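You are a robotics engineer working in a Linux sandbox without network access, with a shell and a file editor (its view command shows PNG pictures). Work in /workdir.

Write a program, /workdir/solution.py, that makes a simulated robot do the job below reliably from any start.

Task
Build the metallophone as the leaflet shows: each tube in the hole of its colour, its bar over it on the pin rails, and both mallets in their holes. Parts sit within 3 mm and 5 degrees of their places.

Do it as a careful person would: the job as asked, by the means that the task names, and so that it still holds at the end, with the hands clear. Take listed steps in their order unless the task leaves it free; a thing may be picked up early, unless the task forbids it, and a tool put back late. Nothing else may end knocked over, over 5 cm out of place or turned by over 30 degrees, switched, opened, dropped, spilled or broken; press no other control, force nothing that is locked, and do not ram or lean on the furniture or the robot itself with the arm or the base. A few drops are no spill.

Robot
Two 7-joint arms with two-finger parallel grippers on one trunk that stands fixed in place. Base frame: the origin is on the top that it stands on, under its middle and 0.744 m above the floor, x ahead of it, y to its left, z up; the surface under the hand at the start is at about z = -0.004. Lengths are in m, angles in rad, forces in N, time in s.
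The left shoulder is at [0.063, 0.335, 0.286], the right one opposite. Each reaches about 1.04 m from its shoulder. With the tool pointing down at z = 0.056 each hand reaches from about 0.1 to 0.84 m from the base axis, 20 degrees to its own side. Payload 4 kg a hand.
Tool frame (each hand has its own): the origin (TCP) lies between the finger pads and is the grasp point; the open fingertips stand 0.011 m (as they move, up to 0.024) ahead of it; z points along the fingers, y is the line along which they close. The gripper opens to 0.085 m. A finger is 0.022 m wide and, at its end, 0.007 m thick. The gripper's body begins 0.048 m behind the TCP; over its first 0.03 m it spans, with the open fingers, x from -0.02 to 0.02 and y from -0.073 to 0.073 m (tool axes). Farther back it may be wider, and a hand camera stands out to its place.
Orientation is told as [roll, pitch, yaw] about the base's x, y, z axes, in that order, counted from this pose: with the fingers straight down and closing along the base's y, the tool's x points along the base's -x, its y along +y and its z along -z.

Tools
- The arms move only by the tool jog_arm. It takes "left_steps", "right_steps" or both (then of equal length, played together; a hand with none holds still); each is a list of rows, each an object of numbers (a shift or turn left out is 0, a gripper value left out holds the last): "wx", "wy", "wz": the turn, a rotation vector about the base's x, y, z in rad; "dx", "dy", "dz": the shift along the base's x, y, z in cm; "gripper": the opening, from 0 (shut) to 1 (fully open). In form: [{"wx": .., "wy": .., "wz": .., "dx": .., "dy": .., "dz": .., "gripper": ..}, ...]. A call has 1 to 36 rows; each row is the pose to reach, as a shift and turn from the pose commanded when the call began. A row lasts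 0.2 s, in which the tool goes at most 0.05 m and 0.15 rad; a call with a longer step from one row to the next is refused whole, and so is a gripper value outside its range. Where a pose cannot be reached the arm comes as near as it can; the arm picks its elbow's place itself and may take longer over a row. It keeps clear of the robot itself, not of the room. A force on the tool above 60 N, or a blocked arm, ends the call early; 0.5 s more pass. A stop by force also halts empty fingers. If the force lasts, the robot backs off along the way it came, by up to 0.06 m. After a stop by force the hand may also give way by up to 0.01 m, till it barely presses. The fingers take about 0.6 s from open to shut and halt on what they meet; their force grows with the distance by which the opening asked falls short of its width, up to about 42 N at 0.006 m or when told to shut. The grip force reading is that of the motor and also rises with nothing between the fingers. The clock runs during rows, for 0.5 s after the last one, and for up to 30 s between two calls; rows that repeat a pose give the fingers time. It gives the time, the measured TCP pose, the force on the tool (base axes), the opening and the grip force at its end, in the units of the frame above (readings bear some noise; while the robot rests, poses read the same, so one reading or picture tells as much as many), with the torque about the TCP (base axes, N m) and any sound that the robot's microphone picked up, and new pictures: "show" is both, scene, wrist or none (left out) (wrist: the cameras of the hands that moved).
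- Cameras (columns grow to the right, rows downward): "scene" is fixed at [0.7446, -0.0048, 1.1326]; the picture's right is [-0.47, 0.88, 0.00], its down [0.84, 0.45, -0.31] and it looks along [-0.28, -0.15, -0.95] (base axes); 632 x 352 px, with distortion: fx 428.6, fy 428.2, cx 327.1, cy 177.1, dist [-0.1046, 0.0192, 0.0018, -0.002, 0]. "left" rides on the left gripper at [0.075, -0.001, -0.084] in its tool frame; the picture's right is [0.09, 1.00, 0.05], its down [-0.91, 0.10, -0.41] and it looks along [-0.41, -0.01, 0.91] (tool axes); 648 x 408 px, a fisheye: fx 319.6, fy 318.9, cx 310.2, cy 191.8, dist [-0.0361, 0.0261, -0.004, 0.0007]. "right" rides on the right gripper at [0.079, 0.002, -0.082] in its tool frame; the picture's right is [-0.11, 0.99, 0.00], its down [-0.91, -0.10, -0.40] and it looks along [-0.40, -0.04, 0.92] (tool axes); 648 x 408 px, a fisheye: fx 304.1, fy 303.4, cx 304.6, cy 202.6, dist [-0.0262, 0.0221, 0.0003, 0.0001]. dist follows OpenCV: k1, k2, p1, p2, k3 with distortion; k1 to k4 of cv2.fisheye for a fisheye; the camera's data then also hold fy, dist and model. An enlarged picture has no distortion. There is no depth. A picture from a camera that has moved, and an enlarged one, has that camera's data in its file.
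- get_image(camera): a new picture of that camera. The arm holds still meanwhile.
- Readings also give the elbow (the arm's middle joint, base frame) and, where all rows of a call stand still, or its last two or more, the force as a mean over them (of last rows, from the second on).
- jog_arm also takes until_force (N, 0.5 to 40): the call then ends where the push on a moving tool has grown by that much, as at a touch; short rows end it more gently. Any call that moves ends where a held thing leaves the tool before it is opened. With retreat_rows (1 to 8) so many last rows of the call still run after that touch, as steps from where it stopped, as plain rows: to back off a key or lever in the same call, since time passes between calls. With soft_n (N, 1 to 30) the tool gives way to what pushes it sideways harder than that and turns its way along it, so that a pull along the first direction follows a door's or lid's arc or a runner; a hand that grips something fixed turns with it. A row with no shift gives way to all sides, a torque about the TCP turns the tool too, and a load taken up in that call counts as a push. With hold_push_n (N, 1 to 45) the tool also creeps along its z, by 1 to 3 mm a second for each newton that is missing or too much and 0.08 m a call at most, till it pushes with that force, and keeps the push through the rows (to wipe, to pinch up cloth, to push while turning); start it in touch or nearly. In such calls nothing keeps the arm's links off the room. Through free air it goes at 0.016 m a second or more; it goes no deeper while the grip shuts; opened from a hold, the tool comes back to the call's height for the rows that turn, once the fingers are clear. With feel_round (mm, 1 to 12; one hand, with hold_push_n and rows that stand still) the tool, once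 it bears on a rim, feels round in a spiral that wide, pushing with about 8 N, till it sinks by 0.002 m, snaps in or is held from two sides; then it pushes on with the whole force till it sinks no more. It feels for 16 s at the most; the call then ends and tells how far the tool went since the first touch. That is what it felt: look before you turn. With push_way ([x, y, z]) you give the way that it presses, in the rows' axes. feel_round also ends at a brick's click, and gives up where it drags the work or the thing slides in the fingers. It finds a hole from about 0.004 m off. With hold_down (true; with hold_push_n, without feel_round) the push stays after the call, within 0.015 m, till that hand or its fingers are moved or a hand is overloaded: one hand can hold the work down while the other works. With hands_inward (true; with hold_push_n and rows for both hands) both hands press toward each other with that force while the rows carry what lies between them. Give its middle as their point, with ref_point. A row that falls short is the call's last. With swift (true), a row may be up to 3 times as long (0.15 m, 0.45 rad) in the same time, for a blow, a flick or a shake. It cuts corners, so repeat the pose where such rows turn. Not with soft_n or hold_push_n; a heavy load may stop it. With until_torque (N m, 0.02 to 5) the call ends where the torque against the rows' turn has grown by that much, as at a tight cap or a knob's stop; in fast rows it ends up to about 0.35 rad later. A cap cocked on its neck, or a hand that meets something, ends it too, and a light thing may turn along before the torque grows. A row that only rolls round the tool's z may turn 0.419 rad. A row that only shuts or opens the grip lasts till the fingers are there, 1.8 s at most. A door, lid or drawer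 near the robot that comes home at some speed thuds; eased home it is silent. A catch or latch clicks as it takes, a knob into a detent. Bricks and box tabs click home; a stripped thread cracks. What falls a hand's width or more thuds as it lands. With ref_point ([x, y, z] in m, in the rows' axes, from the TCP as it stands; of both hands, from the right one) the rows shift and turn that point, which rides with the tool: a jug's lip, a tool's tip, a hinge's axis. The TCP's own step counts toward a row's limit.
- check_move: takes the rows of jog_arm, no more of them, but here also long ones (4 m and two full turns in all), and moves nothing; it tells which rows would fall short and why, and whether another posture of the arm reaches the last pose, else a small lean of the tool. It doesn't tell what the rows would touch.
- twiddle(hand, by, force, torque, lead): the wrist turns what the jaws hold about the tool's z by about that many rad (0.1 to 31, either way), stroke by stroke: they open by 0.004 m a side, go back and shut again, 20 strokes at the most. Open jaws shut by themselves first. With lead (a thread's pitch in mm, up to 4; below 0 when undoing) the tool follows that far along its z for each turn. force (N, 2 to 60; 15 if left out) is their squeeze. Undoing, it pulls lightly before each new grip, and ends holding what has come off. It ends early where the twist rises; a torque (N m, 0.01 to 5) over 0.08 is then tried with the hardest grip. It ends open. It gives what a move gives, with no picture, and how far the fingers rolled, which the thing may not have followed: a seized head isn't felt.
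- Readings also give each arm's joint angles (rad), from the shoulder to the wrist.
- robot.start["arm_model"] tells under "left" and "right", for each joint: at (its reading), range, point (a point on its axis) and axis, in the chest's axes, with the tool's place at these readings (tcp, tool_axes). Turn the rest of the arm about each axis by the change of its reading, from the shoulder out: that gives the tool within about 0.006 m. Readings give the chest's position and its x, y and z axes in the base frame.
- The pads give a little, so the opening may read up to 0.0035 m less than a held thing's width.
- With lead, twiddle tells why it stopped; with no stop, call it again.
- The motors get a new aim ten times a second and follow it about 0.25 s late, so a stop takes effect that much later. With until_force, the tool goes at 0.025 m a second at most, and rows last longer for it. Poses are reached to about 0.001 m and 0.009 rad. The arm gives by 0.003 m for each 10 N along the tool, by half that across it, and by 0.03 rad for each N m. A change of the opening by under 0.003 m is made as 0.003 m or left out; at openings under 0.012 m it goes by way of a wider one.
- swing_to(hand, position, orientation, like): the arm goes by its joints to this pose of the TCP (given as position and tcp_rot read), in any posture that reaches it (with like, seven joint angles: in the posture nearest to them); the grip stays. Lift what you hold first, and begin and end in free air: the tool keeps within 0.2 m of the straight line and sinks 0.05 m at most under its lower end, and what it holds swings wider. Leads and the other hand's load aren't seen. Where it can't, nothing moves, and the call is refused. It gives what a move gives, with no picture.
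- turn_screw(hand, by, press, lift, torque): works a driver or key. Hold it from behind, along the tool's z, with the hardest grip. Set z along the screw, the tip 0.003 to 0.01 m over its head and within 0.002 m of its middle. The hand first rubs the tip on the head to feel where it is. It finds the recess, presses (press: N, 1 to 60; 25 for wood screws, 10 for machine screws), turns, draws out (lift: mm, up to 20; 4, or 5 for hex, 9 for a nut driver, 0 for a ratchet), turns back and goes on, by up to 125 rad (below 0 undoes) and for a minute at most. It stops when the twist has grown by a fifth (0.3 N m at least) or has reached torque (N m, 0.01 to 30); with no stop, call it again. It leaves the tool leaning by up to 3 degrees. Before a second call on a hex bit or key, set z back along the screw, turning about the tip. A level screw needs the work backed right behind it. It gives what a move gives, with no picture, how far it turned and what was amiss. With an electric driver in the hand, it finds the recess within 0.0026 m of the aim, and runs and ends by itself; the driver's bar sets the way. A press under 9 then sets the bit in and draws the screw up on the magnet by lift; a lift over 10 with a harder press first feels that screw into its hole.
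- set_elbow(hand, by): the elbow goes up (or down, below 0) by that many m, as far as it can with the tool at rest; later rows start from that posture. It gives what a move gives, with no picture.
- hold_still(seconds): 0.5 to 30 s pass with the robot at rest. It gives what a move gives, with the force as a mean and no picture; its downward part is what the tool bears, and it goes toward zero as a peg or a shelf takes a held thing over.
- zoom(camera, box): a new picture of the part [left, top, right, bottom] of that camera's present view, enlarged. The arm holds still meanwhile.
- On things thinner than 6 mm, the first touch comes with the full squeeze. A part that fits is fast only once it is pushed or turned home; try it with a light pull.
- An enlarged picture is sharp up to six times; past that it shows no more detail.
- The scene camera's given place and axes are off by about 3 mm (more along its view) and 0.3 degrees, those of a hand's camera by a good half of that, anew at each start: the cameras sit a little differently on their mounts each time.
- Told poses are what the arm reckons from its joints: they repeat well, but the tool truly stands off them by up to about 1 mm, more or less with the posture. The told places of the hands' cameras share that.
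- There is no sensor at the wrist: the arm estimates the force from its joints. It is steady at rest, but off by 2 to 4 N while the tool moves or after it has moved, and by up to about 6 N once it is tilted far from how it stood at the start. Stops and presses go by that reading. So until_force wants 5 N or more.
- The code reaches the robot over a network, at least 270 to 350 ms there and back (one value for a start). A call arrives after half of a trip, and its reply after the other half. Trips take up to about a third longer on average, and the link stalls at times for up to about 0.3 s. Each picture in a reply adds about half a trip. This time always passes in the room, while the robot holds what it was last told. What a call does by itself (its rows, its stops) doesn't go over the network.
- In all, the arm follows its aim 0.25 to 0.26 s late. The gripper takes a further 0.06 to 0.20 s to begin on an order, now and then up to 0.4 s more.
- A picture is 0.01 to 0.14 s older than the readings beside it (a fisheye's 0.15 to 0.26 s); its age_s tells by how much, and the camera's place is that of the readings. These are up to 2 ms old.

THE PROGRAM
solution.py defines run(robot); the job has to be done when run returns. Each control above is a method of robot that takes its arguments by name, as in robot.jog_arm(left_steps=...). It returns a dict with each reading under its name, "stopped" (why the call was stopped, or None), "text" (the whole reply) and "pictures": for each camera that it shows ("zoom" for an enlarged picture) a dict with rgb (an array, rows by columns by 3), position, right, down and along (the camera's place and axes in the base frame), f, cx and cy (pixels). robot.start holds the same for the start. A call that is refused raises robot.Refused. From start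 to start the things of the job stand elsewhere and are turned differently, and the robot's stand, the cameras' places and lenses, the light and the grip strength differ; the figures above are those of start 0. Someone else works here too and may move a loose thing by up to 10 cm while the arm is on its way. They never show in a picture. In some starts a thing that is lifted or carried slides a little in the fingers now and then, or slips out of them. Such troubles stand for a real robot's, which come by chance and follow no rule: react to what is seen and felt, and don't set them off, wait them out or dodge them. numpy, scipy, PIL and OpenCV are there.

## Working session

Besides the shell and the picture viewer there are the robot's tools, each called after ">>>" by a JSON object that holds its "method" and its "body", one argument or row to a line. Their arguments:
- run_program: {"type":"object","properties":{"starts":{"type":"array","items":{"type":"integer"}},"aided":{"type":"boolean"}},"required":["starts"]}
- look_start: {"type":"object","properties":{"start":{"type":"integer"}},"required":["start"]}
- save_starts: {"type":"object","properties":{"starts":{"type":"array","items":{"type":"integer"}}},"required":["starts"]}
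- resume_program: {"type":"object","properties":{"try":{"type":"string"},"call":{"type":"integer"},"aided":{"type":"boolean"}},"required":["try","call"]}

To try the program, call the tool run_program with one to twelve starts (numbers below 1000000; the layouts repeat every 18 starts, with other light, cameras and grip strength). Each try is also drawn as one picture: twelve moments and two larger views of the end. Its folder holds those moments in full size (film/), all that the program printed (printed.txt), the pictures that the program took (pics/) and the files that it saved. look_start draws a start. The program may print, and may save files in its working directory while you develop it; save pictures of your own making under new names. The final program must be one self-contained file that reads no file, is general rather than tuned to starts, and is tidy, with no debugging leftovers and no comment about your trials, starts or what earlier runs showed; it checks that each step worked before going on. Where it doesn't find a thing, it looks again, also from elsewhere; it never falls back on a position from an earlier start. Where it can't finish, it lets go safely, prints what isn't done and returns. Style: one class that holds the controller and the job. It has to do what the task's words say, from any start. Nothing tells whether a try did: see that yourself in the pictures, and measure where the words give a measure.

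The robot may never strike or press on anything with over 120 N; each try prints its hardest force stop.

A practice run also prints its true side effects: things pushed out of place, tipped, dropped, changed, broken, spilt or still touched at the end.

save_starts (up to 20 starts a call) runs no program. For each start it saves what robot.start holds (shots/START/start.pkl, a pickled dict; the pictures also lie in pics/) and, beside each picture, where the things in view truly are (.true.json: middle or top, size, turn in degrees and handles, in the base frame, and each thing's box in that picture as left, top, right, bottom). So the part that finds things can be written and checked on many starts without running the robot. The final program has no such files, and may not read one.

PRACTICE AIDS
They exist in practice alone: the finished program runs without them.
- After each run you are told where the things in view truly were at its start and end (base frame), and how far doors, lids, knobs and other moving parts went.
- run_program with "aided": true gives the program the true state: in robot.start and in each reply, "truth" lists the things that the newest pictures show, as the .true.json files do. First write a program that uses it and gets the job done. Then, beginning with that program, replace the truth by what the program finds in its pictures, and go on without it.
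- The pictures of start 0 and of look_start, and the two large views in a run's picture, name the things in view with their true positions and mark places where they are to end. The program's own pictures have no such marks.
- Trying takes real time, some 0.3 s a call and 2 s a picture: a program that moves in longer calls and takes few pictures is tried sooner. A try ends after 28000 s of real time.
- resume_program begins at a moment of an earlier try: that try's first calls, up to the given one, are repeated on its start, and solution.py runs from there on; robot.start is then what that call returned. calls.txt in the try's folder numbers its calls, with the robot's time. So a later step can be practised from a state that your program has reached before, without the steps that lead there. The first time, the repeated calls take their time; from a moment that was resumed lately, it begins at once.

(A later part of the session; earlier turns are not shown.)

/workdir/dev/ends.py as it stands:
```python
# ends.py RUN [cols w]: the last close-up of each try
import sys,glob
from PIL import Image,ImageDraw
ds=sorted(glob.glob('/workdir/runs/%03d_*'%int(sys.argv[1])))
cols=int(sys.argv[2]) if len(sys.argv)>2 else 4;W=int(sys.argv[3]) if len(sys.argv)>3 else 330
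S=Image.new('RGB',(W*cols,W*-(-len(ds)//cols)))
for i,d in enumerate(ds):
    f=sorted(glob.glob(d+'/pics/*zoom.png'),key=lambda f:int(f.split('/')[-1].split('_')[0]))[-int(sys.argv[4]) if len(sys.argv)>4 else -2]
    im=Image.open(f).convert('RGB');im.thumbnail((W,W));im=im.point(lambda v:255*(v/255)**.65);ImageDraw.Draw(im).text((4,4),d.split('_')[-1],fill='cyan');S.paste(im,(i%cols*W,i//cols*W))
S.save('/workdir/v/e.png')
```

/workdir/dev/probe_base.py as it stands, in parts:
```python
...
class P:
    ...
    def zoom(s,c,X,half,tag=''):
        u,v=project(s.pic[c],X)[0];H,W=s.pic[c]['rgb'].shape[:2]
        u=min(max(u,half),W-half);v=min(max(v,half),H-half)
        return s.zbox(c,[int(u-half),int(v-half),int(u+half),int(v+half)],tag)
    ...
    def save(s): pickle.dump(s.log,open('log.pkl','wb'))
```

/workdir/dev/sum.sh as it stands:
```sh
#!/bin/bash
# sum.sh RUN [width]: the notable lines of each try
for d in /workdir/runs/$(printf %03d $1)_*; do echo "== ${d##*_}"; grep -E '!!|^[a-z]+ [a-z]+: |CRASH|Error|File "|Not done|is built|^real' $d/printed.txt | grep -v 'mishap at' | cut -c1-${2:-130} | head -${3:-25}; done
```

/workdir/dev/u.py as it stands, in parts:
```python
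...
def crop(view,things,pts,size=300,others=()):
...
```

>>> {"method": "run_program", "body": {
  "starts": [202,203,204,205,206,207,208,209,210,211,212,213]
}}

```text
start 202: the program ran to its end; ended at 1120 s after 652 calls; force stops 0; side effects: none; picture: runs/039_start202/film.png
truly, at the start (base frame, m): red resonator tube middle [0.424, -0.472, 0.037], turned 101.0 degrees; red tone bar middle [0.615, -0.406, 0.009], turned 29.0 degrees; orange resonator tube middle [0.148, -0.063, 0.033], turned 167.0 degrees; orange tone bar middle [0.231, 0.108, 0.009], turned -149.0 degrees; yellow resonator tube middle [0.108, 0.201, 0.028], turned 145.0 degrees; yellow tone bar middle [0.665, -0.376, 0.009], turned -151.0 degrees; green resonator tube middle [0.185, -0.027, 0.026], turned 124.0 degrees; green tone bar middle [0.568, -0.438, 0.009], turned -151.0 degrees; teal resonator tube middle [0.61, -0.538, 0.023], turned 93.0 degrees; teal tone bar middle [0.373, 0.214, 0.009], turned 52.0 degrees; blue resonator tube middle [0.36, -0.313, 0.02], turned 74.0 degrees; blue tone bar middle [0.278, 0.147, 0.009], turned -150.0 degrees; purple resonator tube middle [0.115, 0.011, 0.017], turned 133.0 degrees; purple tone bar middle [0.329, 0.173, 0.009], turned 39.0 degrees; pink resonator tube middle [0.528, -0.535, 0.016], turned 111.0 degrees; pink tone bar middle [0.716, -0.338, 0.009], turned -156.0 degrees
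truly, at the end (base frame, m): red resonator tube middle [0.482, -0.286, 0.067], turned 113.0 degrees; red tone bar middle [0.483, -0.286, 0.123], turned 121.0 degrees; orange resonator tube middle [0.462, -0.252, 0.072], turned 91.0 degrees; orange tone bar middle [0.463, -0.252, 0.123], turned 121.0 degrees; yellow resonator tube middle [0.442, -0.219, 0.076], turned 59.0 degrees; yellow tone bar middle [0.442, -0.219, 0.123], turned 121.0 degrees; green resonator tube middle [0.422, -0.186, 0.078], turned 153.0 degrees; green tone bar middle [0.423, -0.186, 0.123], turned 122.0 degrees; teal resonator tube middle [0.402, -0.152, 0.081], turned 151.0 degrees; teal tone bar middle [0.403, -0.152, 0.123], turned 121.0 degrees; blue resonator tube middle [0.382, -0.119, 0.084], turned 135.0 degrees; blue tone bar middle [0.383, -0.119, 0.123], turned 121.0 degrees; purple resonator tube middle [0.361, -0.086, 0.088], turned 74.0 degrees; purple tone bar middle [0.363, -0.085, 0.123], turned 121.0 degrees; pink resonator tube middle [0.342, -0.052, 0.089], turned -174.0 degrees; pink tone bar middle [0.343, -0.052, 0.123], turned 121.0 degrees
teal tube: it is no longer where it was seen
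The metallophone is built.

start 203: the program ran to its end; ended at 1092 s after 622 calls; force stops 0; side effects: none; picture: runs/039_start203/film.png
truly, at the start (base frame, m): red resonator tube middle [0.581, -0.419, 0.034], turned 122.0 degrees; red tone bar middle [0.24, 0.15, 0.009], turned 26.0 degrees; orange resonator tube middle [0.509, -0.39, 0.03], turned 112.0 degrees; orange tone bar middle [0.732, -0.3, 0.009], turned 22.0 degrees; yellow resonator tube middle [0.128, -0.032, 0.026], turned 124.0 degrees; yellow tone bar middle [0.401, 0.204, 0.009], turned 27.0 degrees; green resonator tube middle [0.222, -0.122, 0.024], turned 150.0 degrees; green tone bar middle [0.688, -0.333, 0.009], turned -150.0 degrees; teal resonator tube middle [0.087, 0.069, 0.021], turned 175.0 degrees; teal tone bar middle [0.291, 0.17, 0.009], turned 30.0 degrees; blue resonator tube middle [0.705, -0.514, 0.018], turned 143.0 degrees; blue tone bar middle [0.634, -0.358, 0.009], turned -154.0 degrees; purple resonator tube middle [0.64, -0.475, 0.015], turned 111.0 degrees; purple tone bar middle [0.348, 0.189, 0.009], turned -144.0 degrees; pink resonator tube middle [0.171, -0.076, 0.014], turned 150.0 degrees; pink tone bar middle [0.787, -0.263, 0.009], turned 46.0 degrees
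truly, at the end (base frame, m): red resonator tube middle [0.532, -0.249, 0.062], turned 136.0 degrees; red tone bar middle [0.532, -0.248, 0.114], turned 130.0 degrees; orange resonator tube middle [0.509, -0.22, 0.066], turned 132.0 degrees; orange tone bar middle [0.509, -0.219, 0.114], turned 130.0 degrees; yellow resonator tube middle [0.486, -0.193, 0.07], turned 67.0 degrees; yellow tone bar middle [0.487, -0.191, 0.114], turned 129.0 degrees; green resonator tube middle [0.463, -0.164, 0.072], turned 151.0 degrees; green tone bar middle [0.464, -0.163, 0.114], turned 129.0 degrees; teal resonator tube middle [0.44, -0.136, 0.075], turned 98.0 degrees; teal tone bar middle [0.441, -0.135, 0.114], turned 129.0 degrees; blue resonator tube middle [0.417, -0.108, 0.078], turned -161.0 degrees; blue tone bar middle [0.418, -0.108, 0.114], turned 129.0 degrees; purple resonator tube middle [0.394, -0.08, 0.081], turned 172.0 degrees; purple tone bar middle [0.395, -0.079, 0.114], turned 129.0 degrees; pink resonator tube middle [0.371, -0.052, 0.082], turned 166.0 degrees; pink tone bar middle [0.372, -0.051, 0.114], turned 129.0 degrees
second rail: it did not go in
The metallophone is built.

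start 204: the program ran to its end; ended at 1098 s after 612 calls; force stops 0; side effects: none; picture: runs/039_start204/film.png
truly, at the start (base frame, m): red resonator tube middle [0.59, -0.448, 0.03], turned 176.0 degrees; red tone bar middle [0.221, 0.108, 0.006], turned -139.0 degrees; orange resonator tube middle [0.698, -0.488, 0.026], turned 138.0 degrees; orange tone bar middle [0.336, 0.216, 0.006], turned -144.0 degrees; yellow resonator tube middle [0.085, 0.03, 0.022], turned -180.0 degrees; yellow tone bar middle [0.719, -0.338, 0.006], turned -164.0 degrees; green resonator tube middle [0.485, -0.383, 0.02], turned 135.0 degrees; green tone bar middle [0.815, -0.29, 0.006], turned 25.0 degrees; teal resonator tube middle [0.121, -0.058, 0.017], turned 132.0 degrees; teal tone bar middle [0.302, 0.181, 0.006], turned -141.0 degrees; blue resonator tube middle [0.073, 0.147, 0.014], turned 154.0 degrees; blue tone bar middle [0.767, -0.314, 0.006], turned -158.0 degrees; purple resonator tube middle [0.643, -0.262, 0.011], turned 150.0 degrees; purple tone bar middle [0.262, 0.142, 0.006], turned 32.0 degrees; pink resonator tube middle [0.215, -0.016, 0.01], turned 139.0 degrees; pink tone bar middle [0.672, -0.368, 0.006], turned -167.0 degrees
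truly, at the end (base frame, m): red resonator tube middle [0.543, -0.22, 0.057], turned -172.0 degrees; red tone bar middle [0.543, -0.22, 0.109], turned 140.0 degrees; orange resonator tube middle [0.515, -0.197, 0.062], turned 168.0 degrees; orange tone bar middle [0.516, -0.197, 0.109], turned 140.0 degrees; yellow resonator tube middle [0.488, -0.174, 0.066], turned 106.0 degrees; yellow tone bar middle [0.489, -0.173, 0.109], turned 140.0 degrees; green resonator tube middle [0.461, -0.15, 0.068], turned -180.0 degrees; green tone bar middle [0.461, -0.15, 0.109], turned 139.0 degrees; teal resonator tube middle [0.433, -0.127, 0.071], turned 90.0 degrees; teal tone bar middle [0.434, -0.126, 0.109], turned 140.0 degrees; blue resonator tube middle [0.406, -0.104, 0.074], turned 75.0 degrees; blue tone bar middle [0.406, -0.104, 0.109], turned 140.0 degrees; purple resonator tube middle [0.378, -0.081, 0.076], turned -164.0 degrees; purple tone bar middle [0.379, -0.08, 0.109], turned 140.0 degrees; pink resonator tube middle [0.351, -0.058, 0.077], turned 140.0 degrees; pink tone bar middle [0.352, -0.057, 0.109], turned 140.0 degrees
The metallophone is built.

start 205: the program ran to its end; ended at 1096 s after 611 calls; force stops 0; side effects: none; picture: runs/039_start205/film.png
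truly, at the start (base frame, m): red resonator tube middle [0.602, -0.373, 0.044], turned 148.0 degrees; red tone bar middle [0.248, 0.107, 0.015], turned -131.0 degrees; orange resonator tube middle [0.665, -0.322, 0.039], turned 140.0 degrees; orange tone bar middle [0.366, 0.225, 0.015], turned -128.0 degrees; yellow resonator tube middle [0.238, 0.0, 0.035], turned 135.0 degrees; yellow tone bar middle [0.793, -0.405, 0.015], turned -110.0 degrees; green resonator tube middle [0.202, -0.16, 0.033], turned 168.0 degrees; green tone bar middle [0.795, -0.347, 0.015], turned 75.0 degrees; teal resonator tube middle [0.161, -0.104, 0.03], turned 160.0 degrees; teal tone bar middle [0.29, 0.143, 0.015], turned 49.0 degrees; blue resonator tube middle [0.183, 0.073, 0.026], turned 166.0 degrees; blue tone bar middle [0.807, -0.291, 0.015], turned -98.0 degrees; purple resonator tube middle [0.714, -0.496, 0.023], turned 123.0 degrees; purple tone bar middle [0.782, -0.459, 0.015], turned 67.0 degrees; pink resonator tube middle [0.68, -0.454, 0.022], turned -170.0 degrees; pink tone bar middle [0.324, 0.186, 0.015], turned -131.0 degrees
truly, at the end (base frame, m): red tone bar middle [0.582, -0.256, 0.132], turned 136.0 degrees; orange resonator tube middle [0.552, -0.228, 0.079], turned 138.0 degrees; orange tone bar middle [0.553, -0.229, 0.132], turned 136.0 degrees; yellow resonator tube middle [0.523, -0.2, 0.084], turned 60.0 degrees; yellow tone bar middle [0.523, -0.2, 0.132], turned 136.0 degrees; green resonator tube middle [0.494, -0.173, 0.086], turned 121.0 degrees; green tone bar middle [0.495, -0.172, 0.132], turned 136.0 degrees; teal resonator tube middle [0.466, -0.145, 0.089], turned 173.0 degrees; teal tone bar middle [0.466, -0.144, 0.132],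 turned 136.0 degrees; blue resonator tube middle [0.436, -0.117, 0.092], turned 120.0 degrees; blue tone bar middle [0.436, -0.117, 0.132], turned 136.0 degrees; purple resonator tube middle [0.408, -0.089, 0.096], turned 166.0 degrees; purple tone bar middle [0.409, -0.089, 0.132], turned 136.0 degrees; pink resonator tube middle [0.379, -0.06, 0.097], turned -105.0 degrees; pink tone bar middle [0.38, -0.061, 0.132], turned 136.0 degrees; pin rail middle [0.449, -0.19, 0.126], turned 133.0 degrees
The metallophone is built.

start 206: the program ran to its end; ended at 1112 s after 621 calls; force stops 0; side effects: none; picture: runs/039_start206/film.png
truly, at the start (base frame, m): red resonator tube middle [0.174, -0.072, 0.035], turned 120.0 degrees; red tone bar middle [0.273, 0.135, 0.012], turned -133.0 degrees; orange resonator tube middle [0.782, -0.483, 0.031], turned 155.0 degrees; orange tone bar middle [0.741, -0.279, 0.012], turned -119.0 degrees; yellow resonator tube middle [0.229, -0.125, 0.027], turned 139.0 degrees; yellow tone bar middle [0.767, -0.228, 0.012], turned 62.0 degrees; green resonator tube middle [0.752, -0.404, 0.025], turned 122.0 degrees; green tone bar middle [0.241, 0.086, 0.012], turned -122.0 degrees; teal resonator tube middle [0.66, -0.395, 0.022], turned 158.0 degrees; teal tone bar middle [0.344, 0.227, 0.012], turned 41.0 degrees; blue resonator tube middle [0.171, -0.004, 0.02], turned 124.0 degrees; blue tone bar middle [0.304, 0.182, 0.012], turned -146.0 degrees; purple resonator tube middle [0.077, -0.045, 0.017], turned 136.0 degrees; purple tone bar middle [0.796, -0.171, 0.012], turned 42.0 degrees; pink resonator tube middle [0.604, -0.337, 0.016], turned 165.0 degrees; pink tone bar middle [0.72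, -0.333, 0.012], turned -116.0 degrees
truly, at the end (base frame, m): red resonator tube middle [0.563, -0.209, 0.061], turned 75.0 degrees; red tone bar middle [0.563, -0.209, 0.111], turned 140.0 degrees; orange resonator tube middle [0.536, -0.187, 0.065], turned -171.0 degrees; orange tone bar middle [0.536, -0.187, 0.111], turned 141.0 degrees; yellow resonator tube middle [0.509, -0.165, 0.069], turned 119.0 degrees; yellow tone bar middle [0.509, -0.165, 0.111], turned 141.0 degrees; green resonator tube middle [0.483, -0.144, 0.071], turned 149.0 degrees; green tone bar middle [0.482, -0.144, 0.111], turned 141.0 degrees; teal resonator tube middle [0.456, -0.122, 0.074], turned -178.0 degrees; teal tone bar middle [0.455, -0.121, 0.111], turned 141.0 degrees; blue resonator tube middle [0.429, -0.1, 0.076], turned 126.0 degrees; blue tone bar middle [0.429, -0.1, 0.111], turned 140.0 degrees; purple resonator tube middle [0.403, -0.078, 0.079], turned 166.0 degrees; purple tone bar middle [0.402, -0.078, 0.111], turned 141.0 degrees; pink resonator tube middle [0.376, -0.056, 0.08], turned -151.0 degrees; pink tone bar middle [0.375, -0.055, 0.111], turned 140.0 degrees
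second mallet: it did not go in
The metallophone is built.

start 207: the program ran to its end; ended at 1047 s after 603 calls; force stops 0; side effects: none; picture: runs/039_start207/film.png
truly, at the start (base frame, m): red resonator tube middle [0.116, -0.051, 0.041], turned 109.0 degrees; red tone bar middle [0.328, 0.151, 0.013], turned -147.0 degrees; orange resonator tube middle [0.105, 0.085, 0.036], turned 100.0 degrees; orange tone bar middle [0.649, -0.469, 0.013], turned 21.0 degrees; yellow resonator tube middle [0.529, -0.661, 0.032], turned 88.0 degrees; yellow tone bar middle [0.189, 0.059, 0.013], turned 34.0 degrees; green resonator tube middle [0.06, -0.062, 0.03], turned 125.0 degrees; green tone bar middle [0.708, -0.458, 0.013], turned 23.0 degrees; teal resonator tube middle [0.469, -0.603, 0.027], turned 106.0 degrees; teal tone bar middle [0.277, 0.115, 0.013], turned -139.0 degrees; blue resonator tube middle [0.395, -0.553, 0.024], turned 84.0 degrees; blue tone bar middle [0.237, 0.086, 0.013], turned -145.0 degrees; purple resonator tube middle [0.253, -0.039, 0.021], turned 107.0 degrees; purple tone bar middle [0.595, -0.491, 0.013], turned 17.0 degrees; pink resonator tube middle [0.468, -0.501, 0.02], turned 125.0 degrees; pink tone bar middle [0.539, -0.5, 0.013], turned -153.0 degrees
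truly, at the end (base frame, m): red resonator tube middle [0.443, -0.352, 0.07], turned 4.0 degrees; red tone bar middle [0.444, -0.353, 0.125], turned 120.0 degrees; orange resonator tube middle [0.425, -0.32, 0.075], turned -32.0 degrees; orange tone bar middle [0.424, -0.319, 0.125], turned 120.0 degrees; yellow resonator tube middle [0.405, -0.286, 0.079], turned 133.0 degrees; yellow tone bar middle [0.406, -0.286, 0.125], turned 120.0 degrees; green resonator tube middle [0.386, -0.253, 0.081], turned -130.0 degrees; green tone bar middle [0.387, -0.253, 0.125], turned 120.0 degrees; teal resonator tube middle [0.367, -0.22, 0.084], turned 137.0 degrees; teal tone bar middle [0.367, -0.22, 0.125], turned 120.0 degrees; blue resonator tube middle [0.347, -0.186, 0.087], turned 120.0 degrees; blue tone bar middle [0.348, -0.187, 0.125], turned 120.0 degrees; purple resonator tube middle [0.328, -0.154, 0.09], turned 120.0 degrees; purple tone bar middle [0.329, -0.153, 0.125], turned 119.0 degrees; pink resonator tube middle [0.309, -0.12, 0.091], turned 170.0 degrees; pink tone bar middle [0.31, -0.121, 0.125], turned 120.0 degrees
The metallophone is built.

start 208: the program ran to its end; ended at 1032 s after 611 calls; force stops 0; side effects: none; picture: runs/039_start208/film.png
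truly, at the start (base frame, m): red resonator tube middle [0.14, -0.135, 0.039], turned 149.0 degrees; red tone bar middle [0.303, 0.262, 0.014], turned 57.0 degrees; orange resonator tube middle [0.448, -0.41, 0.035], turned 104.0 degrees; orange tone bar middle [0.76, -0.318, 0.014], turned 41.0 degrees; yellow resonator tube middle [0.595, -0.373, 0.031], turned 134.0 degrees; yellow tone bar middle [0.167, 0.136, 0.014], turned -124.0 degrees; green resonator tube middle [0.561, -0.422, 0.029], turned 143.0 degrees; green tone bar middle [0.72, -0.363, 0.014], turned 47.0 degrees; teal resonator tube middle [0.632, -0.266, 0.026], turned 163.0 degrees; teal tone bar middle [0.253, 0.219, 0.014], turned -139.0 degrees; blue resonator tube middle [0.078, 0.087, 0.023], turned 112.0 degrees; blue tone bar middle [0.807, -0.281, 0.014], turned 34.0 degrees; purple resonator tube middle [0.087, -0.03, 0.02], turned 146.0 degrees; purple tone bar middle [0.212, 0.18, 0.014], turned 48.0 degrees; pink resonator tube middle [0.197, 0.027, 0.019], turned 116.0 degrees; pink tone bar middle [0.856, -0.238, 0.014], turned -152.0 degrees
truly, at the end (base frame, m): red resonator tube middle [0.528, -0.204, 0.067], turned -167.0 degrees; red tone bar middle [0.528, -0.204, 0.119], turned 137.0 degrees; orange resonator tube middle [0.501, -0.179, 0.071], turned 121.0 degrees; orange tone bar middle [0.501, -0.179, 0.119], turned 137.0 degrees; yellow resonator tube middle [0.475, -0.154, 0.075], turned 166.0 degrees; yellow tone bar middle [0.475, -0.154, 0.119], turned 137.0 degrees; green resonator tube middle [0.448, -0.129, 0.077], turned -167.0 degrees; green tone bar middle [0.448, -0.129, 0.119], turned 137.0 degrees; teal resonator tube middle [0.422, -0.105,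 0.08], turned 165.0 degrees; teal tone bar middle [0.422, -0.105, 0.119], turned 136.0 degrees; blue resonator tube middle [0.396, -0.08, 0.083], turned 55.0 degrees; blue tone bar middle [0.396, -0.078, 0.119], turned 136.0 degrees; purple resonator tube middle [0.37, -0.055, 0.086], turned 160.0 degrees; purple tone bar middle [0.37, -0.054, 0.119], turned 137.0 degrees; pink resonator tube middle [0.343, -0.03, 0.087], turned 82.0 degrees; pink tone bar middle [0.344, -0.029, 0.119], turned 136.0 degrees
The metallophone is built.

start 209: the program ran to its end; ended at 1404 s after 730 calls; force stops 0; side effects: none; picture: runs/039_start209/film.png
truly, at the start (base frame, m): red resonator tube middle [0.403, -0.381, 0.038], turned 93.0 degrees; red tone bar middle [0.531, -0.258, 0.009], turned 0.0 degrees; orange resonator tube middle [0.407, -0.332, 0.033], turned 90.0 degrees; orange tone bar middle [0.547, 0.394, 0.009], turned -167.0 degrees; yellow resonator tube middle [0.169, 0.289, 0.029], turned 94.0 degrees; yellow tone bar middle [0.362, 0.4, 0.009], turned -179.0 degrees; green resonator tube middle [0.194, 0.475, 0.027], turned 130.0 degrees; green tone bar middle [0.417, 0.396, 0.009], turned -178.0 degrees; teal resonator tube middle [0.257, 0.277, 0.024], turned 104.0 degrees; teal tone bar middle [0.586, -0.251, 0.009], turned 180.0 degrees; blue resonator tube middle [0.377, -0.213, 0.02], turned 114.0 degrees; blue tone bar middle [0.649, -0.236, 0.009], turned -164.0 degrees; purple resonator tube middle [0.246, 0.365, 0.017], turned 96.0 degrees; purple tone bar middle [0.481, 0.4, 0.009], turned 177.0 degrees; pink resonator tube middle [0.362, -0.259, 0.016], turned 78.0 degrees; pink tone bar middle [0.467, -0.274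, 0.009], turned -2.0 degrees
truly, at the end (base frame, m): red resonator tube middle [0.431, -0.09, 0.068], turned 120.0 degrees; red tone bar middle [0.432, -0.09, 0.125], turned 100.0 degrees; orange tone bar middle [0.424, -0.051, 0.125], turned 100.0 degrees; yellow tone bar middle [0.418, -0.012, 0.125], turned 100.0 degrees; green tone bar middle [0.41, 0.028, 0.125], turned 100.0 degrees; teal resonator tube middle [0.402, 0.066, 0.083], turned 75.0 degrees; teal tone bar middle [0.403, 0.066, 0.125], turned 100.0 degrees; blue resonator tube middle [0.395, 0.105, 0.086], turned 139.0 degrees; blue tone bar middle [0.396, 0.106, 0.125], turned 101.0 degrees; purple resonator tube middle [0.389, 0.144, 0.089], turned 70.0 degrees; purple tone bar middle [0.389, 0.145, 0.125], turned 100.0 degrees; pink resonator tube middle [0.381, 0.183, 0.09], turned 106.0 degrees; pink tone bar middle [0.381, 0.183, 0.125], turned 100.0 degrees; pin rail middle [0.45, 0.055, 0.119], turned 104.0 degrees; hard mallet middle [0.307, 0.217, 0.118], turned 112.0 degrees; pin rail middle [0.363, 0.039, 0.119], turned 97.0 degrees
teal bar: it slipped out of the fingers
The metallophone is built.

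start 210: the program ran to its end; ended at 1079 s after 577 calls; force stops 0; side effects: none; picture: runs/039_start210/film.png
truly, at the start (base frame, m): red resonator tube middle [0.096, 0.008, 0.034], turned 151.0 degrees; red tone bar middle [0.211, 0.053, 0.009], turned -126.0 degrees; orange resonator tube middle [0.174, -0.117, 0.03], turned 124.0 degrees; orange tone bar middle [0.719, -0.329, 0.009], turned 60.0 degrees; yellow resonator tube middle [0.113, -0.123, 0.026], turned 162.0 degrees; yellow tone bar middle [0.294, 0.199, 0.009], turned -131.0 degrees; green resonator tube middle [0.224, -0.173, 0.024], turned 142.0 degrees; green tone bar middle [0.747, -0.283, 0.009], turned 67.0 degrees; teal resonator tube middle [0.467, -0.367, 0.021], turned 128.0 degrees; teal tone bar middle [0.776, -0.239, 0.009], turned 63.0 degrees; blue resonator tube middle [0.496, -0.436, 0.018], turned 150.0 degrees; blue tone bar middle [0.686, -0.385, 0.009], turned -112.0 degrees; purple resonator tube middle [0.593, -0.371, 0.015], turned 89.0 degrees; purple tone bar middle [0.238, 0.102, 0.009], turned 52.0 degrees; pink resonator tube middle [0.58, -0.476, 0.014], turned 107.0 degrees; pink tone bar middle [0.265, 0.154, 0.009], turned 50.0 degrees
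truly, at the end (base frame, m): red resonator tube middle [0.572, -0.241, 0.061], turned 60.0 degrees; red tone bar middle [0.572, -0.241, 0.112], turned 142.0 degrees; orange resonator tube middle [0.543, -0.219, 0.065], turned 61.0 degrees; orange tone bar middle [0.544, -0.219, 0.112], turned 142.0 degrees; yellow resonator tube middle [0.516, -0.197, 0.069], turned -106.0 degrees; yellow tone bar middle [0.515, -0.197, 0.112], turned 142.0 degrees; green resonator tube middle [0.488, -0.175, 0.071], turned 158.0 degrees; green tone bar middle [0.488, -0.174, 0.112], turned 142.0 degrees; teal resonator tube middle [0.46, -0.153, 0.074], turned 160.0 degrees; teal tone bar middle [0.46, -0.153, 0.112], turned 142.0 degrees; blue resonator tube middle [0.432, -0.131, 0.077], turned -164.0 degrees; blue tone bar middle [0.431, -0.131, 0.112], turned 142.0 degrees; purple resonator tube middle [0.403, -0.109, 0.08], turned 133.0 degrees; purple tone bar middle [0.404, -0.108, 0.112], turned 142.0 degrees; pink resonator tube middle [0.376, -0.087, 0.081], turned 168.0 degrees; pink tone bar middle [0.375, -0.087, 0.112], turned 142.0 degrees
The metallophone is built.

start 211: the program ran to its end; ended at 1025 s after 601 calls; force stops 0; side effects: none; picture: runs/039_start211/film.png
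truly, at the start (base frame, m): red resonator tube middle [0.649, -0.363, 0.036], turned 130.0 degrees; red tone bar middle [0.705, -0.473, 0.011], turned -145.0 degrees; orange resonator tube middle [0.24, 0.026, 0.031], turned 157.0 degrees; orange tone bar middle [0.266, 0.088, 0.011], turned 28.0 degrees; yellow resonator tube middle [0.523, -0.419, 0.028], turned 123.0 degrees; yellow tone bar middle [0.805, -0.41, 0.011], turned 28.0 degrees; green resonator tube middle [0.188, 0.185, 0.026], turned 103.0 degrees; green tone bar middle [0.393, 0.195, 0.011], turned -140.0 degrees; teal resonator tube middle [0.572, -0.512, 0.023], turned 175.0 degrees; teal tone bar middle [0.356, 0.159, 0.011], turned -136.0 degrees; blue resonator tube middle [0.158, 0.017, 0.02], turned 118.0 degrees; blue tone bar middle [0.757, -0.441, 0.011], turned -150.0 degrees; purple resonator tube middle [0.276, -0.049, 0.017], turned 123.0 degrees; purple tone bar middle [0.31, 0.123, 0.011], turned -137.0 degrees; pink resonator tube middle [0.587, -0.589, 0.016], turned 129.0 degrees; pink tone bar middle [0.658, -0.506, 0.011], turned 24.0 degrees
truly, at the end (base frame, m): red resonator tube middle [0.512, -0.313, 0.062], turned 129.0 degrees; red tone bar middle [0.512, -0.313, 0.112], turned 125.0 degrees; orange resonator tube middle [0.492, -0.284, 0.066], turned 88.0 degrees; orange tone bar middle [0.492, -0.284, 0.112], turned 125.0 degrees; yellow resonator tube middle [0.472, -0.255, 0.07], turned 137.0 degrees; yellow tone bar middle [0.473, -0.255, 0.112], turned 125.0 degrees; green resonator tube middle [0.452, -0.227, 0.072], turned 30.0 degrees; green tone bar middle [0.453, -0.227, 0.112], turned 125.0 degrees; teal resonator tube middle [0.432, -0.197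, 0.075], turned -138.0 degrees; teal tone bar middle [0.433, -0.198, 0.112], turned 125.0 degrees; blue resonator tube middle [0.413, -0.169, 0.078], turned 48.0 degrees; blue tone bar middle [0.413, -0.169, 0.112], turned 125.0 degrees; purple resonator tube middle [0.393, -0.14, 0.081], turned 136.0 degrees; purple tone bar middle [0.393, -0.14, 0.112], turned 125.0 degrees; pink resonator tube middle [0.372, -0.112, 0.082], turned -174.0 degrees; pink tone bar middle [0.373, -0.112, 0.112], turned 124.0 degrees
purple bar: it lies otherwise than was thought
The metallophone is built.

start 212: the program ran to its end; ended at 1065 s after 584 calls; force stops 0; side effects: none; picture: runs/039_start212/film.png
truly, at the start (base frame, m): red resonator tube middle [0.592, -0.381, 0.035], turned 130.0 degrees; red tone bar middle [0.728, -0.227, 0.009], turned 40.0 degrees; orange resonator tube middle [0.151, -0.056, 0.03], turned 134.0 degrees; orange tone bar middle [0.76, -0.189, 0.009], turned 36.0 degrees; yellow resonator tube middle [0.551, -0.36, 0.026], turned 116.0 degrees; yellow tone bar middle [0.256, 0.259, 0.009], turned 48.0 degrees; green resonator tube middle [0.185, -0.126, 0.024], turned 145.0 degrees; green tone bar middle [0.155, 0.135, 0.009], turned 55.0 degrees; teal resonator tube middle [0.093, 0.053, 0.021], turned 127.0 degrees; teal tone bar middle [0.805, -0.152, 0.009], turned -142.0 degrees; blue resonator tube middle [0.806, -0.358, 0.018], turned 96.0 degrees; blue tone bar middle [0.193, 0.181, 0.009], turned 52.0 degrees; purple resonator tube middle [0.682, -0.387, 0.015], turned 170.0 degrees; purple tone bar middle [0.226, 0.223, 0.009], turned 53.0 degrees; pink resonator tube middle [0.021, 0.081, 0.014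], turned 123.0 degrees; pink tone bar middle [0.686, -0.269, 0.009], turned 31.0 degrees
truly, at the end (base frame, m): red resonator tube middle [0.51, -0.242, 0.063], turned 140.0 degrees; red tone bar middle [0.51, -0.241, 0.116], turned 128.0 degrees; orange resonator tube middle [0.488, -0.212, 0.067], turned 42.0 degrees; orange tone bar middle [0.488, -0.211, 0.116], turned 127.0 degrees; yellow resonator tube middle [0.464, -0.183, 0.071], turned 131.0 degrees; yellow tone bar middle [0.464, -0.182, 0.116], turned 128.0 degrees; green resonator tube middle [0.442, -0.154, 0.073], turned 85.0 degrees; green tone bar middle [0.443, -0.154, 0.116], turned 127.0 degrees; teal resonator tube middle [0.42, -0.123, 0.076], turned 18.0 degrees; teal tone bar middle [0.421, -0.123, 0.116], turned 127.0 degrees; blue resonator tube middle [0.397, -0.094, 0.079], turned 91.0 degrees; blue tone bar middle [0.398, -0.093, 0.116], turned 127.0 degrees; purple resonator tube middle [0.375, -0.065, 0.082], turned -127.0 degrees; purple tone bar middle [0.375, -0.064, 0.116], turned 128.0 degrees; pink resonator tube middle [0.352, -0.035, 0.083], turned 64.0 degrees; pink tone bar middle [0.352, -0.035, 0.116], turned 127.0 degrees
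The metallophone is built.

start 213: the program ran to its end; ended at 1079 s after 614 calls; force stops 0; side effects: none; picture: runs/039_start213/film.png
truly, at the start (base frame, m): red resonator tube middle [0.098, -0.131, 0.04], turned 140.0 degrees; red tone bar middle [0.753, -0.245, 0.014], turned 57.0 degrees; orange resonator tube middle [0.545, -0.356, 0.036], turned 108.0 degrees; orange tone bar middle [0.817, -0.163, 0.014], turned -121.0 degrees; yellow resonator tube middle [0.715, -0.354, 0.032], turned 132.0 degrees; yellow tone bar middle [0.17, 0.087, 0.014], turned 51.0 degrees; green resonator tube middle [0.143, 0.013, 0.03], turned 118.0 degrees; green tone bar middle [0.284, 0.207, 0.014], turned -136.0 degrees; teal resonator tube middle [0.206, -0.016, 0.027], turned 149.0 degrees; teal tone bar middle [0.792, -0.202, 0.014], turned 57.0 degrees; blue resonator tube middle [0.626, -0.385, 0.024], turned 163.0 degrees; blue tone bar middle [0.206, 0.129, 0.014], turned 43.0 degrees; purple resonator tube middle [0.221, -0.162, 0.02], turned 152.0 degrees; purple tone bar middle [0.249, 0.168, 0.014], turned -138.0 degrees; pink resonator tube middle [0.69, -0.493, 0.019], turned 116.0 degrees; pink tone bar middle [0.716, -0.289, 0.014], turned 68.0 degrees
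truly, at the end (base frame, m): red resonator tube middle [0.567, -0.201, 0.069], turned -131.0 degrees; red tone bar middle [0.567, -0.201, 0.123], turned 144.0 degrees; orange resonator tube middle [0.537, -0.179, 0.074], turned 125.0 degrees; orange tone bar middle [0.537, -0.178, 0.123], turned 144.0 degrees; yellow resonator tube middle [0.506, -0.156, 0.078], turned 150.0 degrees; yellow tone bar middle [0.506, -0.156, 0.123], turned 144.0 degrees; green resonator tube middle [0.476, -0.134, 0.08], turned 60.0 degrees; green tone bar middle [0.476, -0.134, 0.123], turned 144.0 degrees; teal resonator tube middle [0.445, -0.112, 0.083], turned 179.0 degrees; teal tone bar middle [0.446, -0.111, 0.123], turned 144.0 degrees; blue resonator tube middle [0.414, -0.09, 0.086], turned -148.0 degrees; blue tone bar middle [0.415, -0.089, 0.123], turned 144.0 degrees; purple resonator tube middle [0.383, -0.067, 0.089], turned -178.0 degrees; purple tone bar middle [0.385, -0.067, 0.123], turned 144.0 degrees; pink resonator tube middle [0.353, -0.045, 0.09], turned 176.0 degrees; pink tone bar middle [0.354, -0.044, 0.123], turned 144.0 degrees
second rail: it did not go in
The metallophone is built.
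```

```bash
cd /workdir && cmp solution.py final_039.py && echo same && dev/sum.sh 39 && cd dev && python3 ends.py 39 4 480
```

```text
same
== start202
teal tube: it is no longer where it was seen
The metallophone is built.
== start203
second rail: it did not go in
The metallophone is built.
== start204
The metallophone is built.
== start205
The metallophone is built.
== start206
second mallet: it did not go in
The metallophone is built.
== start207
The metallophone is built.
== start208
The metallophone is built.
== start209
teal bar: it slipped out of the fingers
The metallophone is built.
== start210
The metallophone is built.
== start211
purple bar: it lies otherwise than was thought
The metallophone is built.
== start212
The metallophone is built.
== start213
second rail: it did not go in
The metallophone is built.
```

View /workdir/v/e.png

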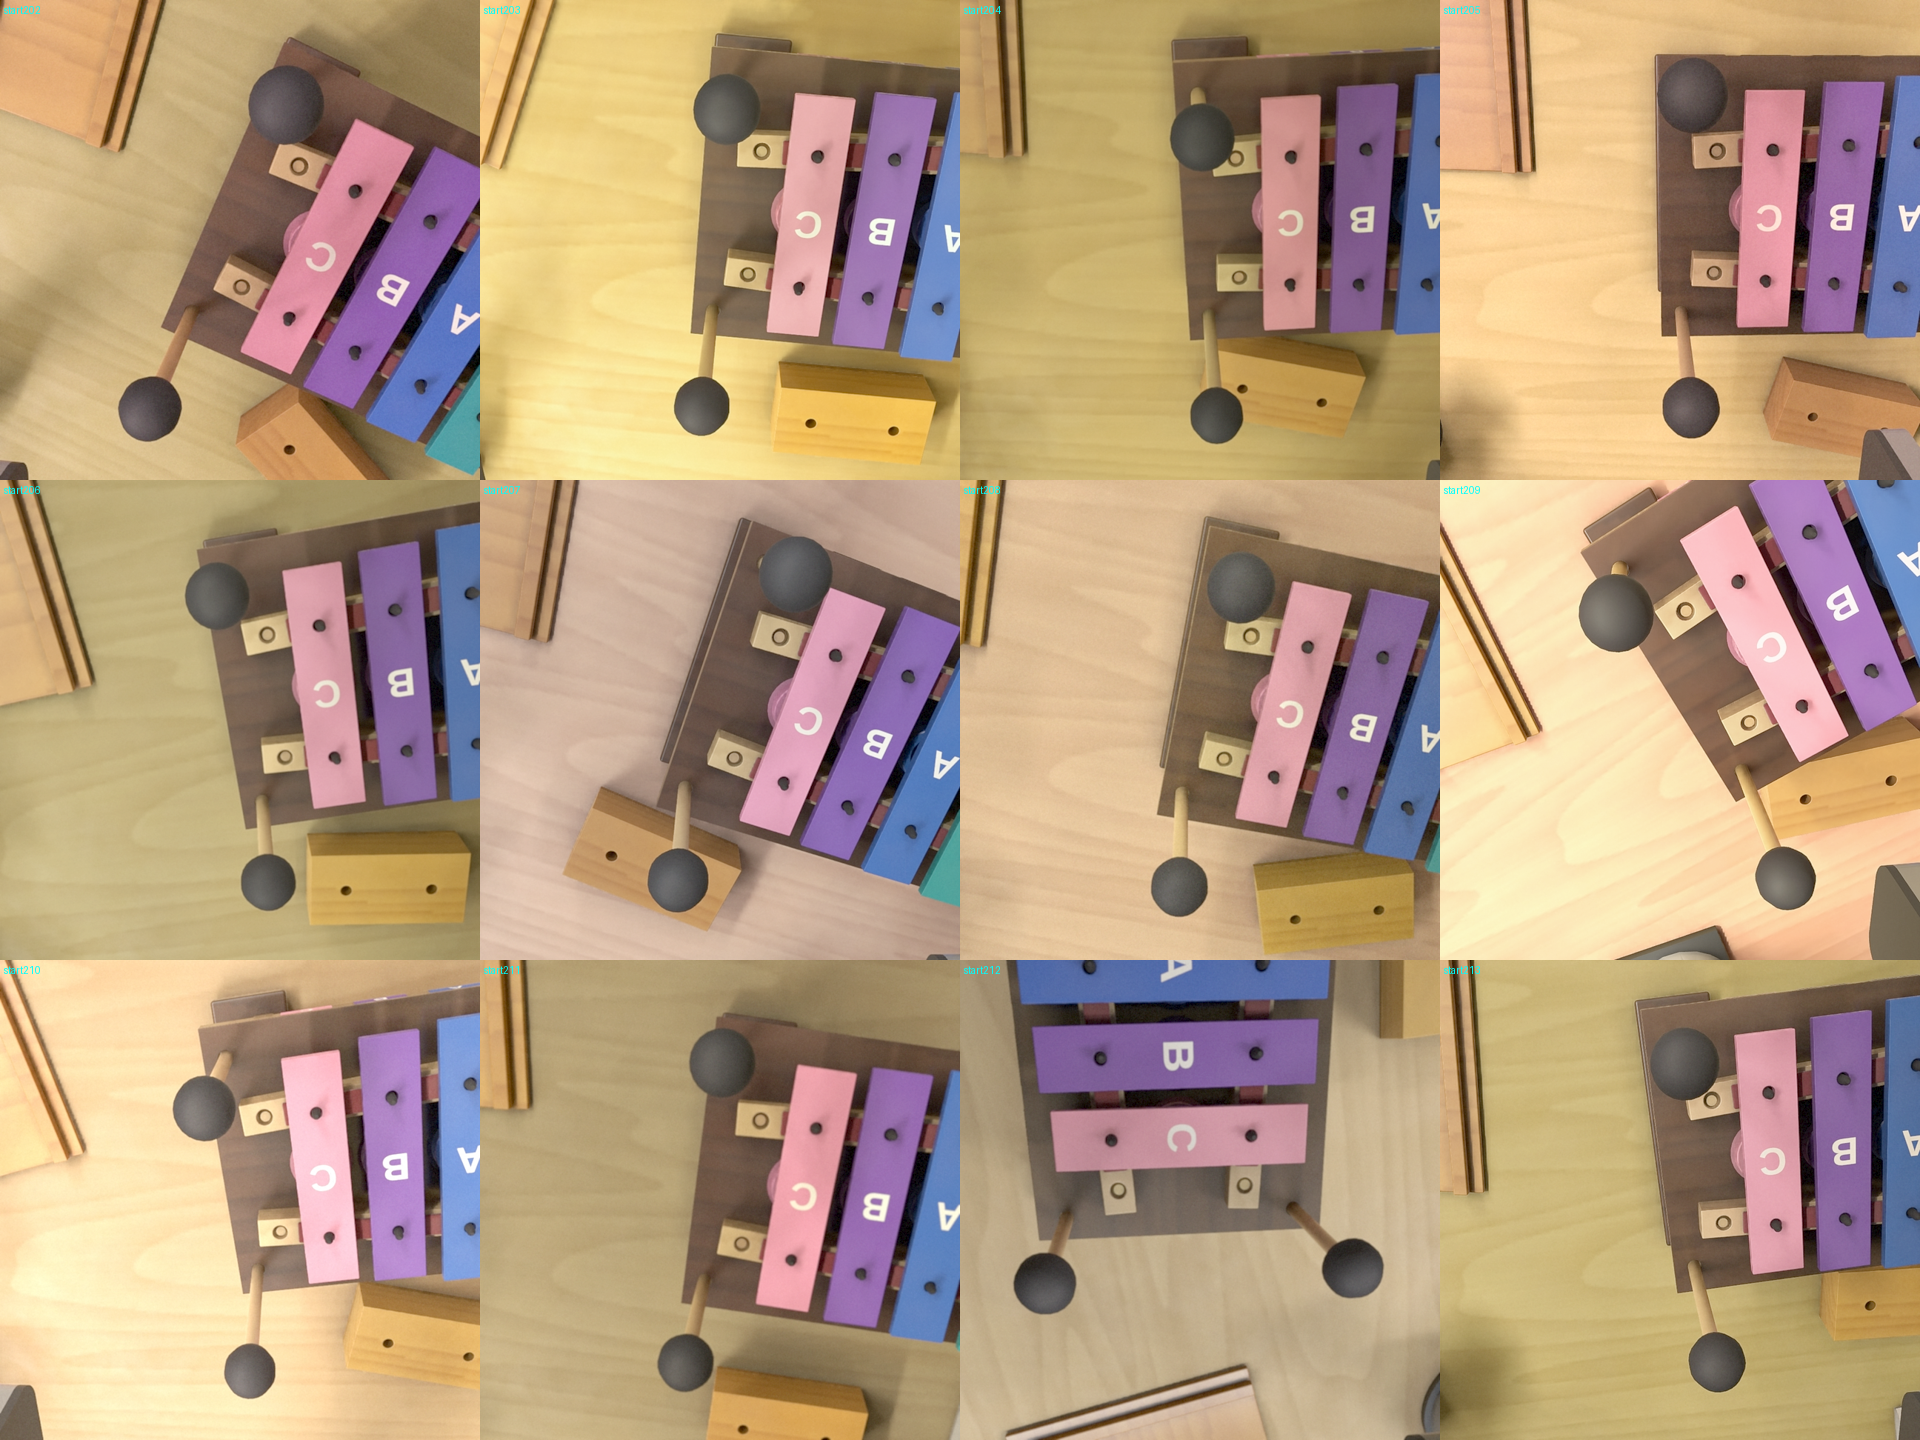

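View /workdir/runs/039_start209/film.png

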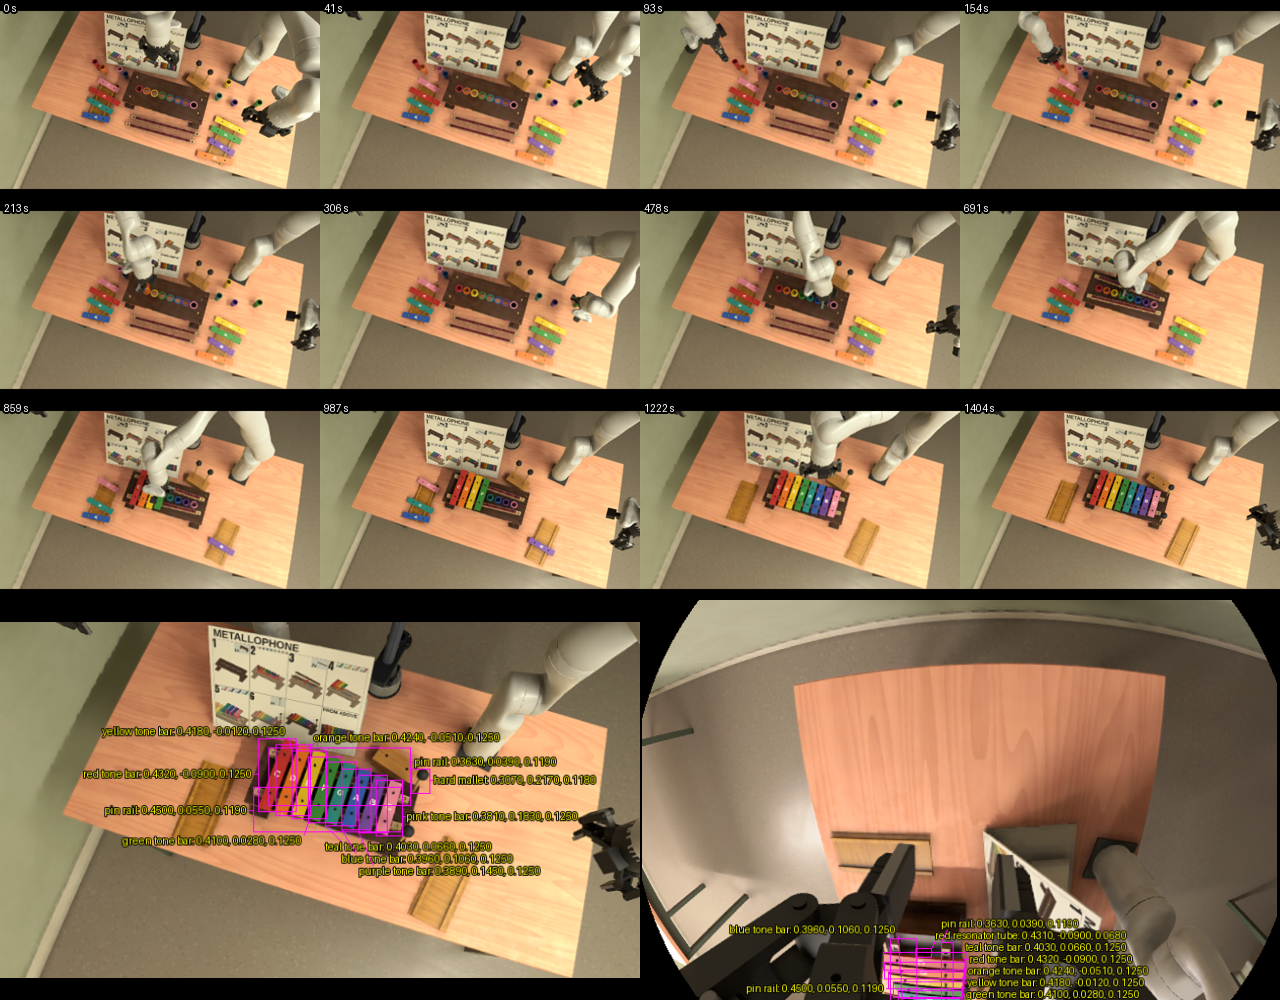

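```bash
cd /workdir && for s in 205 209; do ls runs/039_start$s; ls runs/039_start$s/pics | wc -l; grep -n -i zoom runs/039_start$s/calls.txt | sed -n 44,62p | cut -c1-110; done; grep -n -E '#|open\(|pickle|\.save|imwrite|print\(' solution.py | cut -c1-170
```

```text
calls.txt
film
film.png
pics
printed.txt
solution.py
320
209:209 395.1 s zoom
215:215 407.2 s zoom
217:217 410.0 s zoom
220:220 413.3 s zoom
225:225 420.7 s zoom
228:228 428.4 s zoom
234:234 440.3 s zoom
237:237 444.2 s zoom
240:240 447.4 s zoom
245:245 454.4 s zoom
248:248 459.4 s zoom
251:251 464.7 s zoom
255:255 471.8 s zoom
258:258 492.0 s zoom
264:264 502.7 s zoom
267:267 506.6 s zoom
270:270 509.8 s zoom
274:274 515.3 s zoom
277:277 529.7 s zoom
calls.txt
film
film.png
pics
printed.txt
solution.py
370
223:223 454.5 s zoom
229:229 465.4 s zoom
235:235 473.2 s zoom
238:238 476.6 s zoom
243:243 484.0 s zoom
249:249 505.2 s zoom
255:255 517.4 s zoom
259:259 522.4 s zoom
262:262 525.8 s zoom
267:267 533.3 s zoom
270:270 539.9 s zoom
273:273 545.5 s zoom
276:276 551.1 s zoom
282:282 597.3 s zoom
288:288 607.0 s zoom
296:296 618.9 s zoom
301:301 627.3 s zoom
304:304 633.1 s zoom
308:308 640.4 s zoom
25:STRETCH = (0.262, 0.727)        # usable distances from shoulder to wrist
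26:BEND = 2.0                      # usable bend of the wrist
27:STEEPEST_LEAN = 1.2             # of the tool from upright
28:BERTH = 0.39                    # distance that a travelling tool keeps from its shoulder
29:OVERHEAD = 0.36                 # a tool this high clears all that stands on the table
30:HOVER = 0.04                    # height over its grip from which a part is measured
31:TOUCH = 14.0                    # newtons at which a careful move stops
32:GIVE = 0.0003                   # how far the arm gives way to each newton
33:EDGE_CONTRAST = 14.0            # grey levels of an edge that counts half
34:FAINT, SURE, CLEAR = 0.3, 0.45, 0.56        # evidence from which a sighting counts, is trusted, needs no second look
35:MOUNT_ERRORS = ([[0.005], [0.005]], [[0.002], [0.003]])     # shift and turn: fixed camera, hand's camera
36:LEVEL = np.diag([0.003, 0.003, 0.0005, 0.001, 0.001, 0.03])     # how a thing that rests level may be off
42:LEADS = np.array([[0, 0], [0, 0], [13, 0], [-13, 0], [0, 10], [0, -10], [26, 0], [-26, 0]]) * 1e-4   # aim of each try
43:CONCESSIONS = np.array([[0, 0], [0, 1], [0, 2], [0, 3], [0, 4], [6, 3], [-6, 3]]) * 1e-3   # of a grasp: aside, back
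44:CELL = 0.002                    # grid on which things are searched for
46:# The kit at its nominal size, from the lowest note to the highest; its true size is measured.
50:PARTS_A_STEP = (8, 2, 4, 4, 2)  # of the leaflet: tubes, rails, low bars, high bars, mallets
61:BACKGROUNDS = np.array([[0.13, 0.02, 0.025], [0.09, -0.02, 0.025], [0.06, 0.022, 0.025], [0.17, 0, 0]])   # plain spots
62:BENEATH = np.mgrid[-0.13:0.13:9j, -0.07:0.07:5j, -0.1:-0.05:2j].reshape(3, -1).T     # the space under the frame's top
66:# ---------------------------------------------------------------- poses and solids
238:# ---------------------------------------------------------------- the things
451:# ---------------------------------------------------------------- pictures
661:def footprint(shape, rest):
678:    points, ways, paint = footprint(shape, rest)
831:# ---------------------------------------------------------------- the controller and the job
866:    # ------------------------------------------------------------ the arms
1072:    # ------------------------------------------------------------ the cameras
1127:    # ------------------------------------------------------------ finding the things
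1475:    # ------------------------------------------------------------ planning
1640:    # ------------------------------------------------------------ measuring from close by
1730:    # ------------------------------------------------------------ handling a part
1963:    # ------------------------------------------------------------ the job
1981:                print(f"{part.name}: {mishap}")
2006:            print("The metallophone is built.")
2010:            print(f"Not done: {trouble}. Not in place: {missing if self.parts else 'all parts'}.")
```

```bash
cd /workdir && python3 - <<'EOF'
import glob
from PIL import Image,ImageDraw
S=Image.new('RGB',(1500,1000))
for r,(s,calls) in enumerate(((205,(248,251,255)),(209,(270,273,276)))):
    for c,n in enumerate(calls):
        f=[f for f in glob.glob(f'runs/039_start{s}/pics/*zoom.png') if int(f.split('/')[-1].split('_')[0])==n]
        if not f: print('none',s,n); continue
        im=Image.open(f[0]).convert('RGB');im.thumbnail((500,500));im=im.point(lambda v:255*(v/255)**.65)
        ImageDraw.Draw(im).text((4,4),f'{s} call {n}',fill='cyan');S.paste(im,(c*500,r*500))
S.save('v/tubes39.png')
EOF
```

```text
none 205 248
none 205 255
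none 209 270
none 209 273
none 209 276
```

```bash
cd /workdir && ls runs/039_start205/pics | head -8; python3 - <<'EOF'
import glob
from PIL import Image,ImageDraw
S=Image.new('RGB',(1500,1000))
for r,(s,calls) in enumerate(((205,(248,251,255)),(209,(270,273,276)))):
    zc=[int(l.split()[0]) for l in open(f'runs/039_start{s}/calls.txt') if 'zoom' in l]
    fs=sorted(glob.glob(f'runs/039_start{s}/pics/*zoom.png'),key=lambda f:int(f.split('/')[-1].split('_')[0]))
    print(len(zc),len(fs))
    for c,n in enumerate(calls):
        im=Image.open(fs[zc.index(n)]).convert('RGB');im.thumbnail((500,500));im=im.point(lambda v:255*(v/255)**.65)
        ImageDraw.Draw(im).text((4,4),f'{s} call {n}',fill='cyan');S.paste(im,(c*500,r*500))
S.save('v/tubes39.png')
S=Image.new('RGB',(1920,1440))
for i,d in enumerate(sorted(glob.glob('runs/039_*'))):
    im=Image.open(d+'/film.png').convert('RGB').crop((0,620,640,980));ImageDraw.Draw(im).text((4,4),d[-3:],fill='cyan');S.paste(im,(i%3*640,i//3*360))
S.save('v/ends39.png')
EOF
```

```text
000_left.json
000_left.png
000_right.json
000_right.png
000_scene.json
000_scene.png
010_scene.json
010_scene.png
142 142
154 154
```

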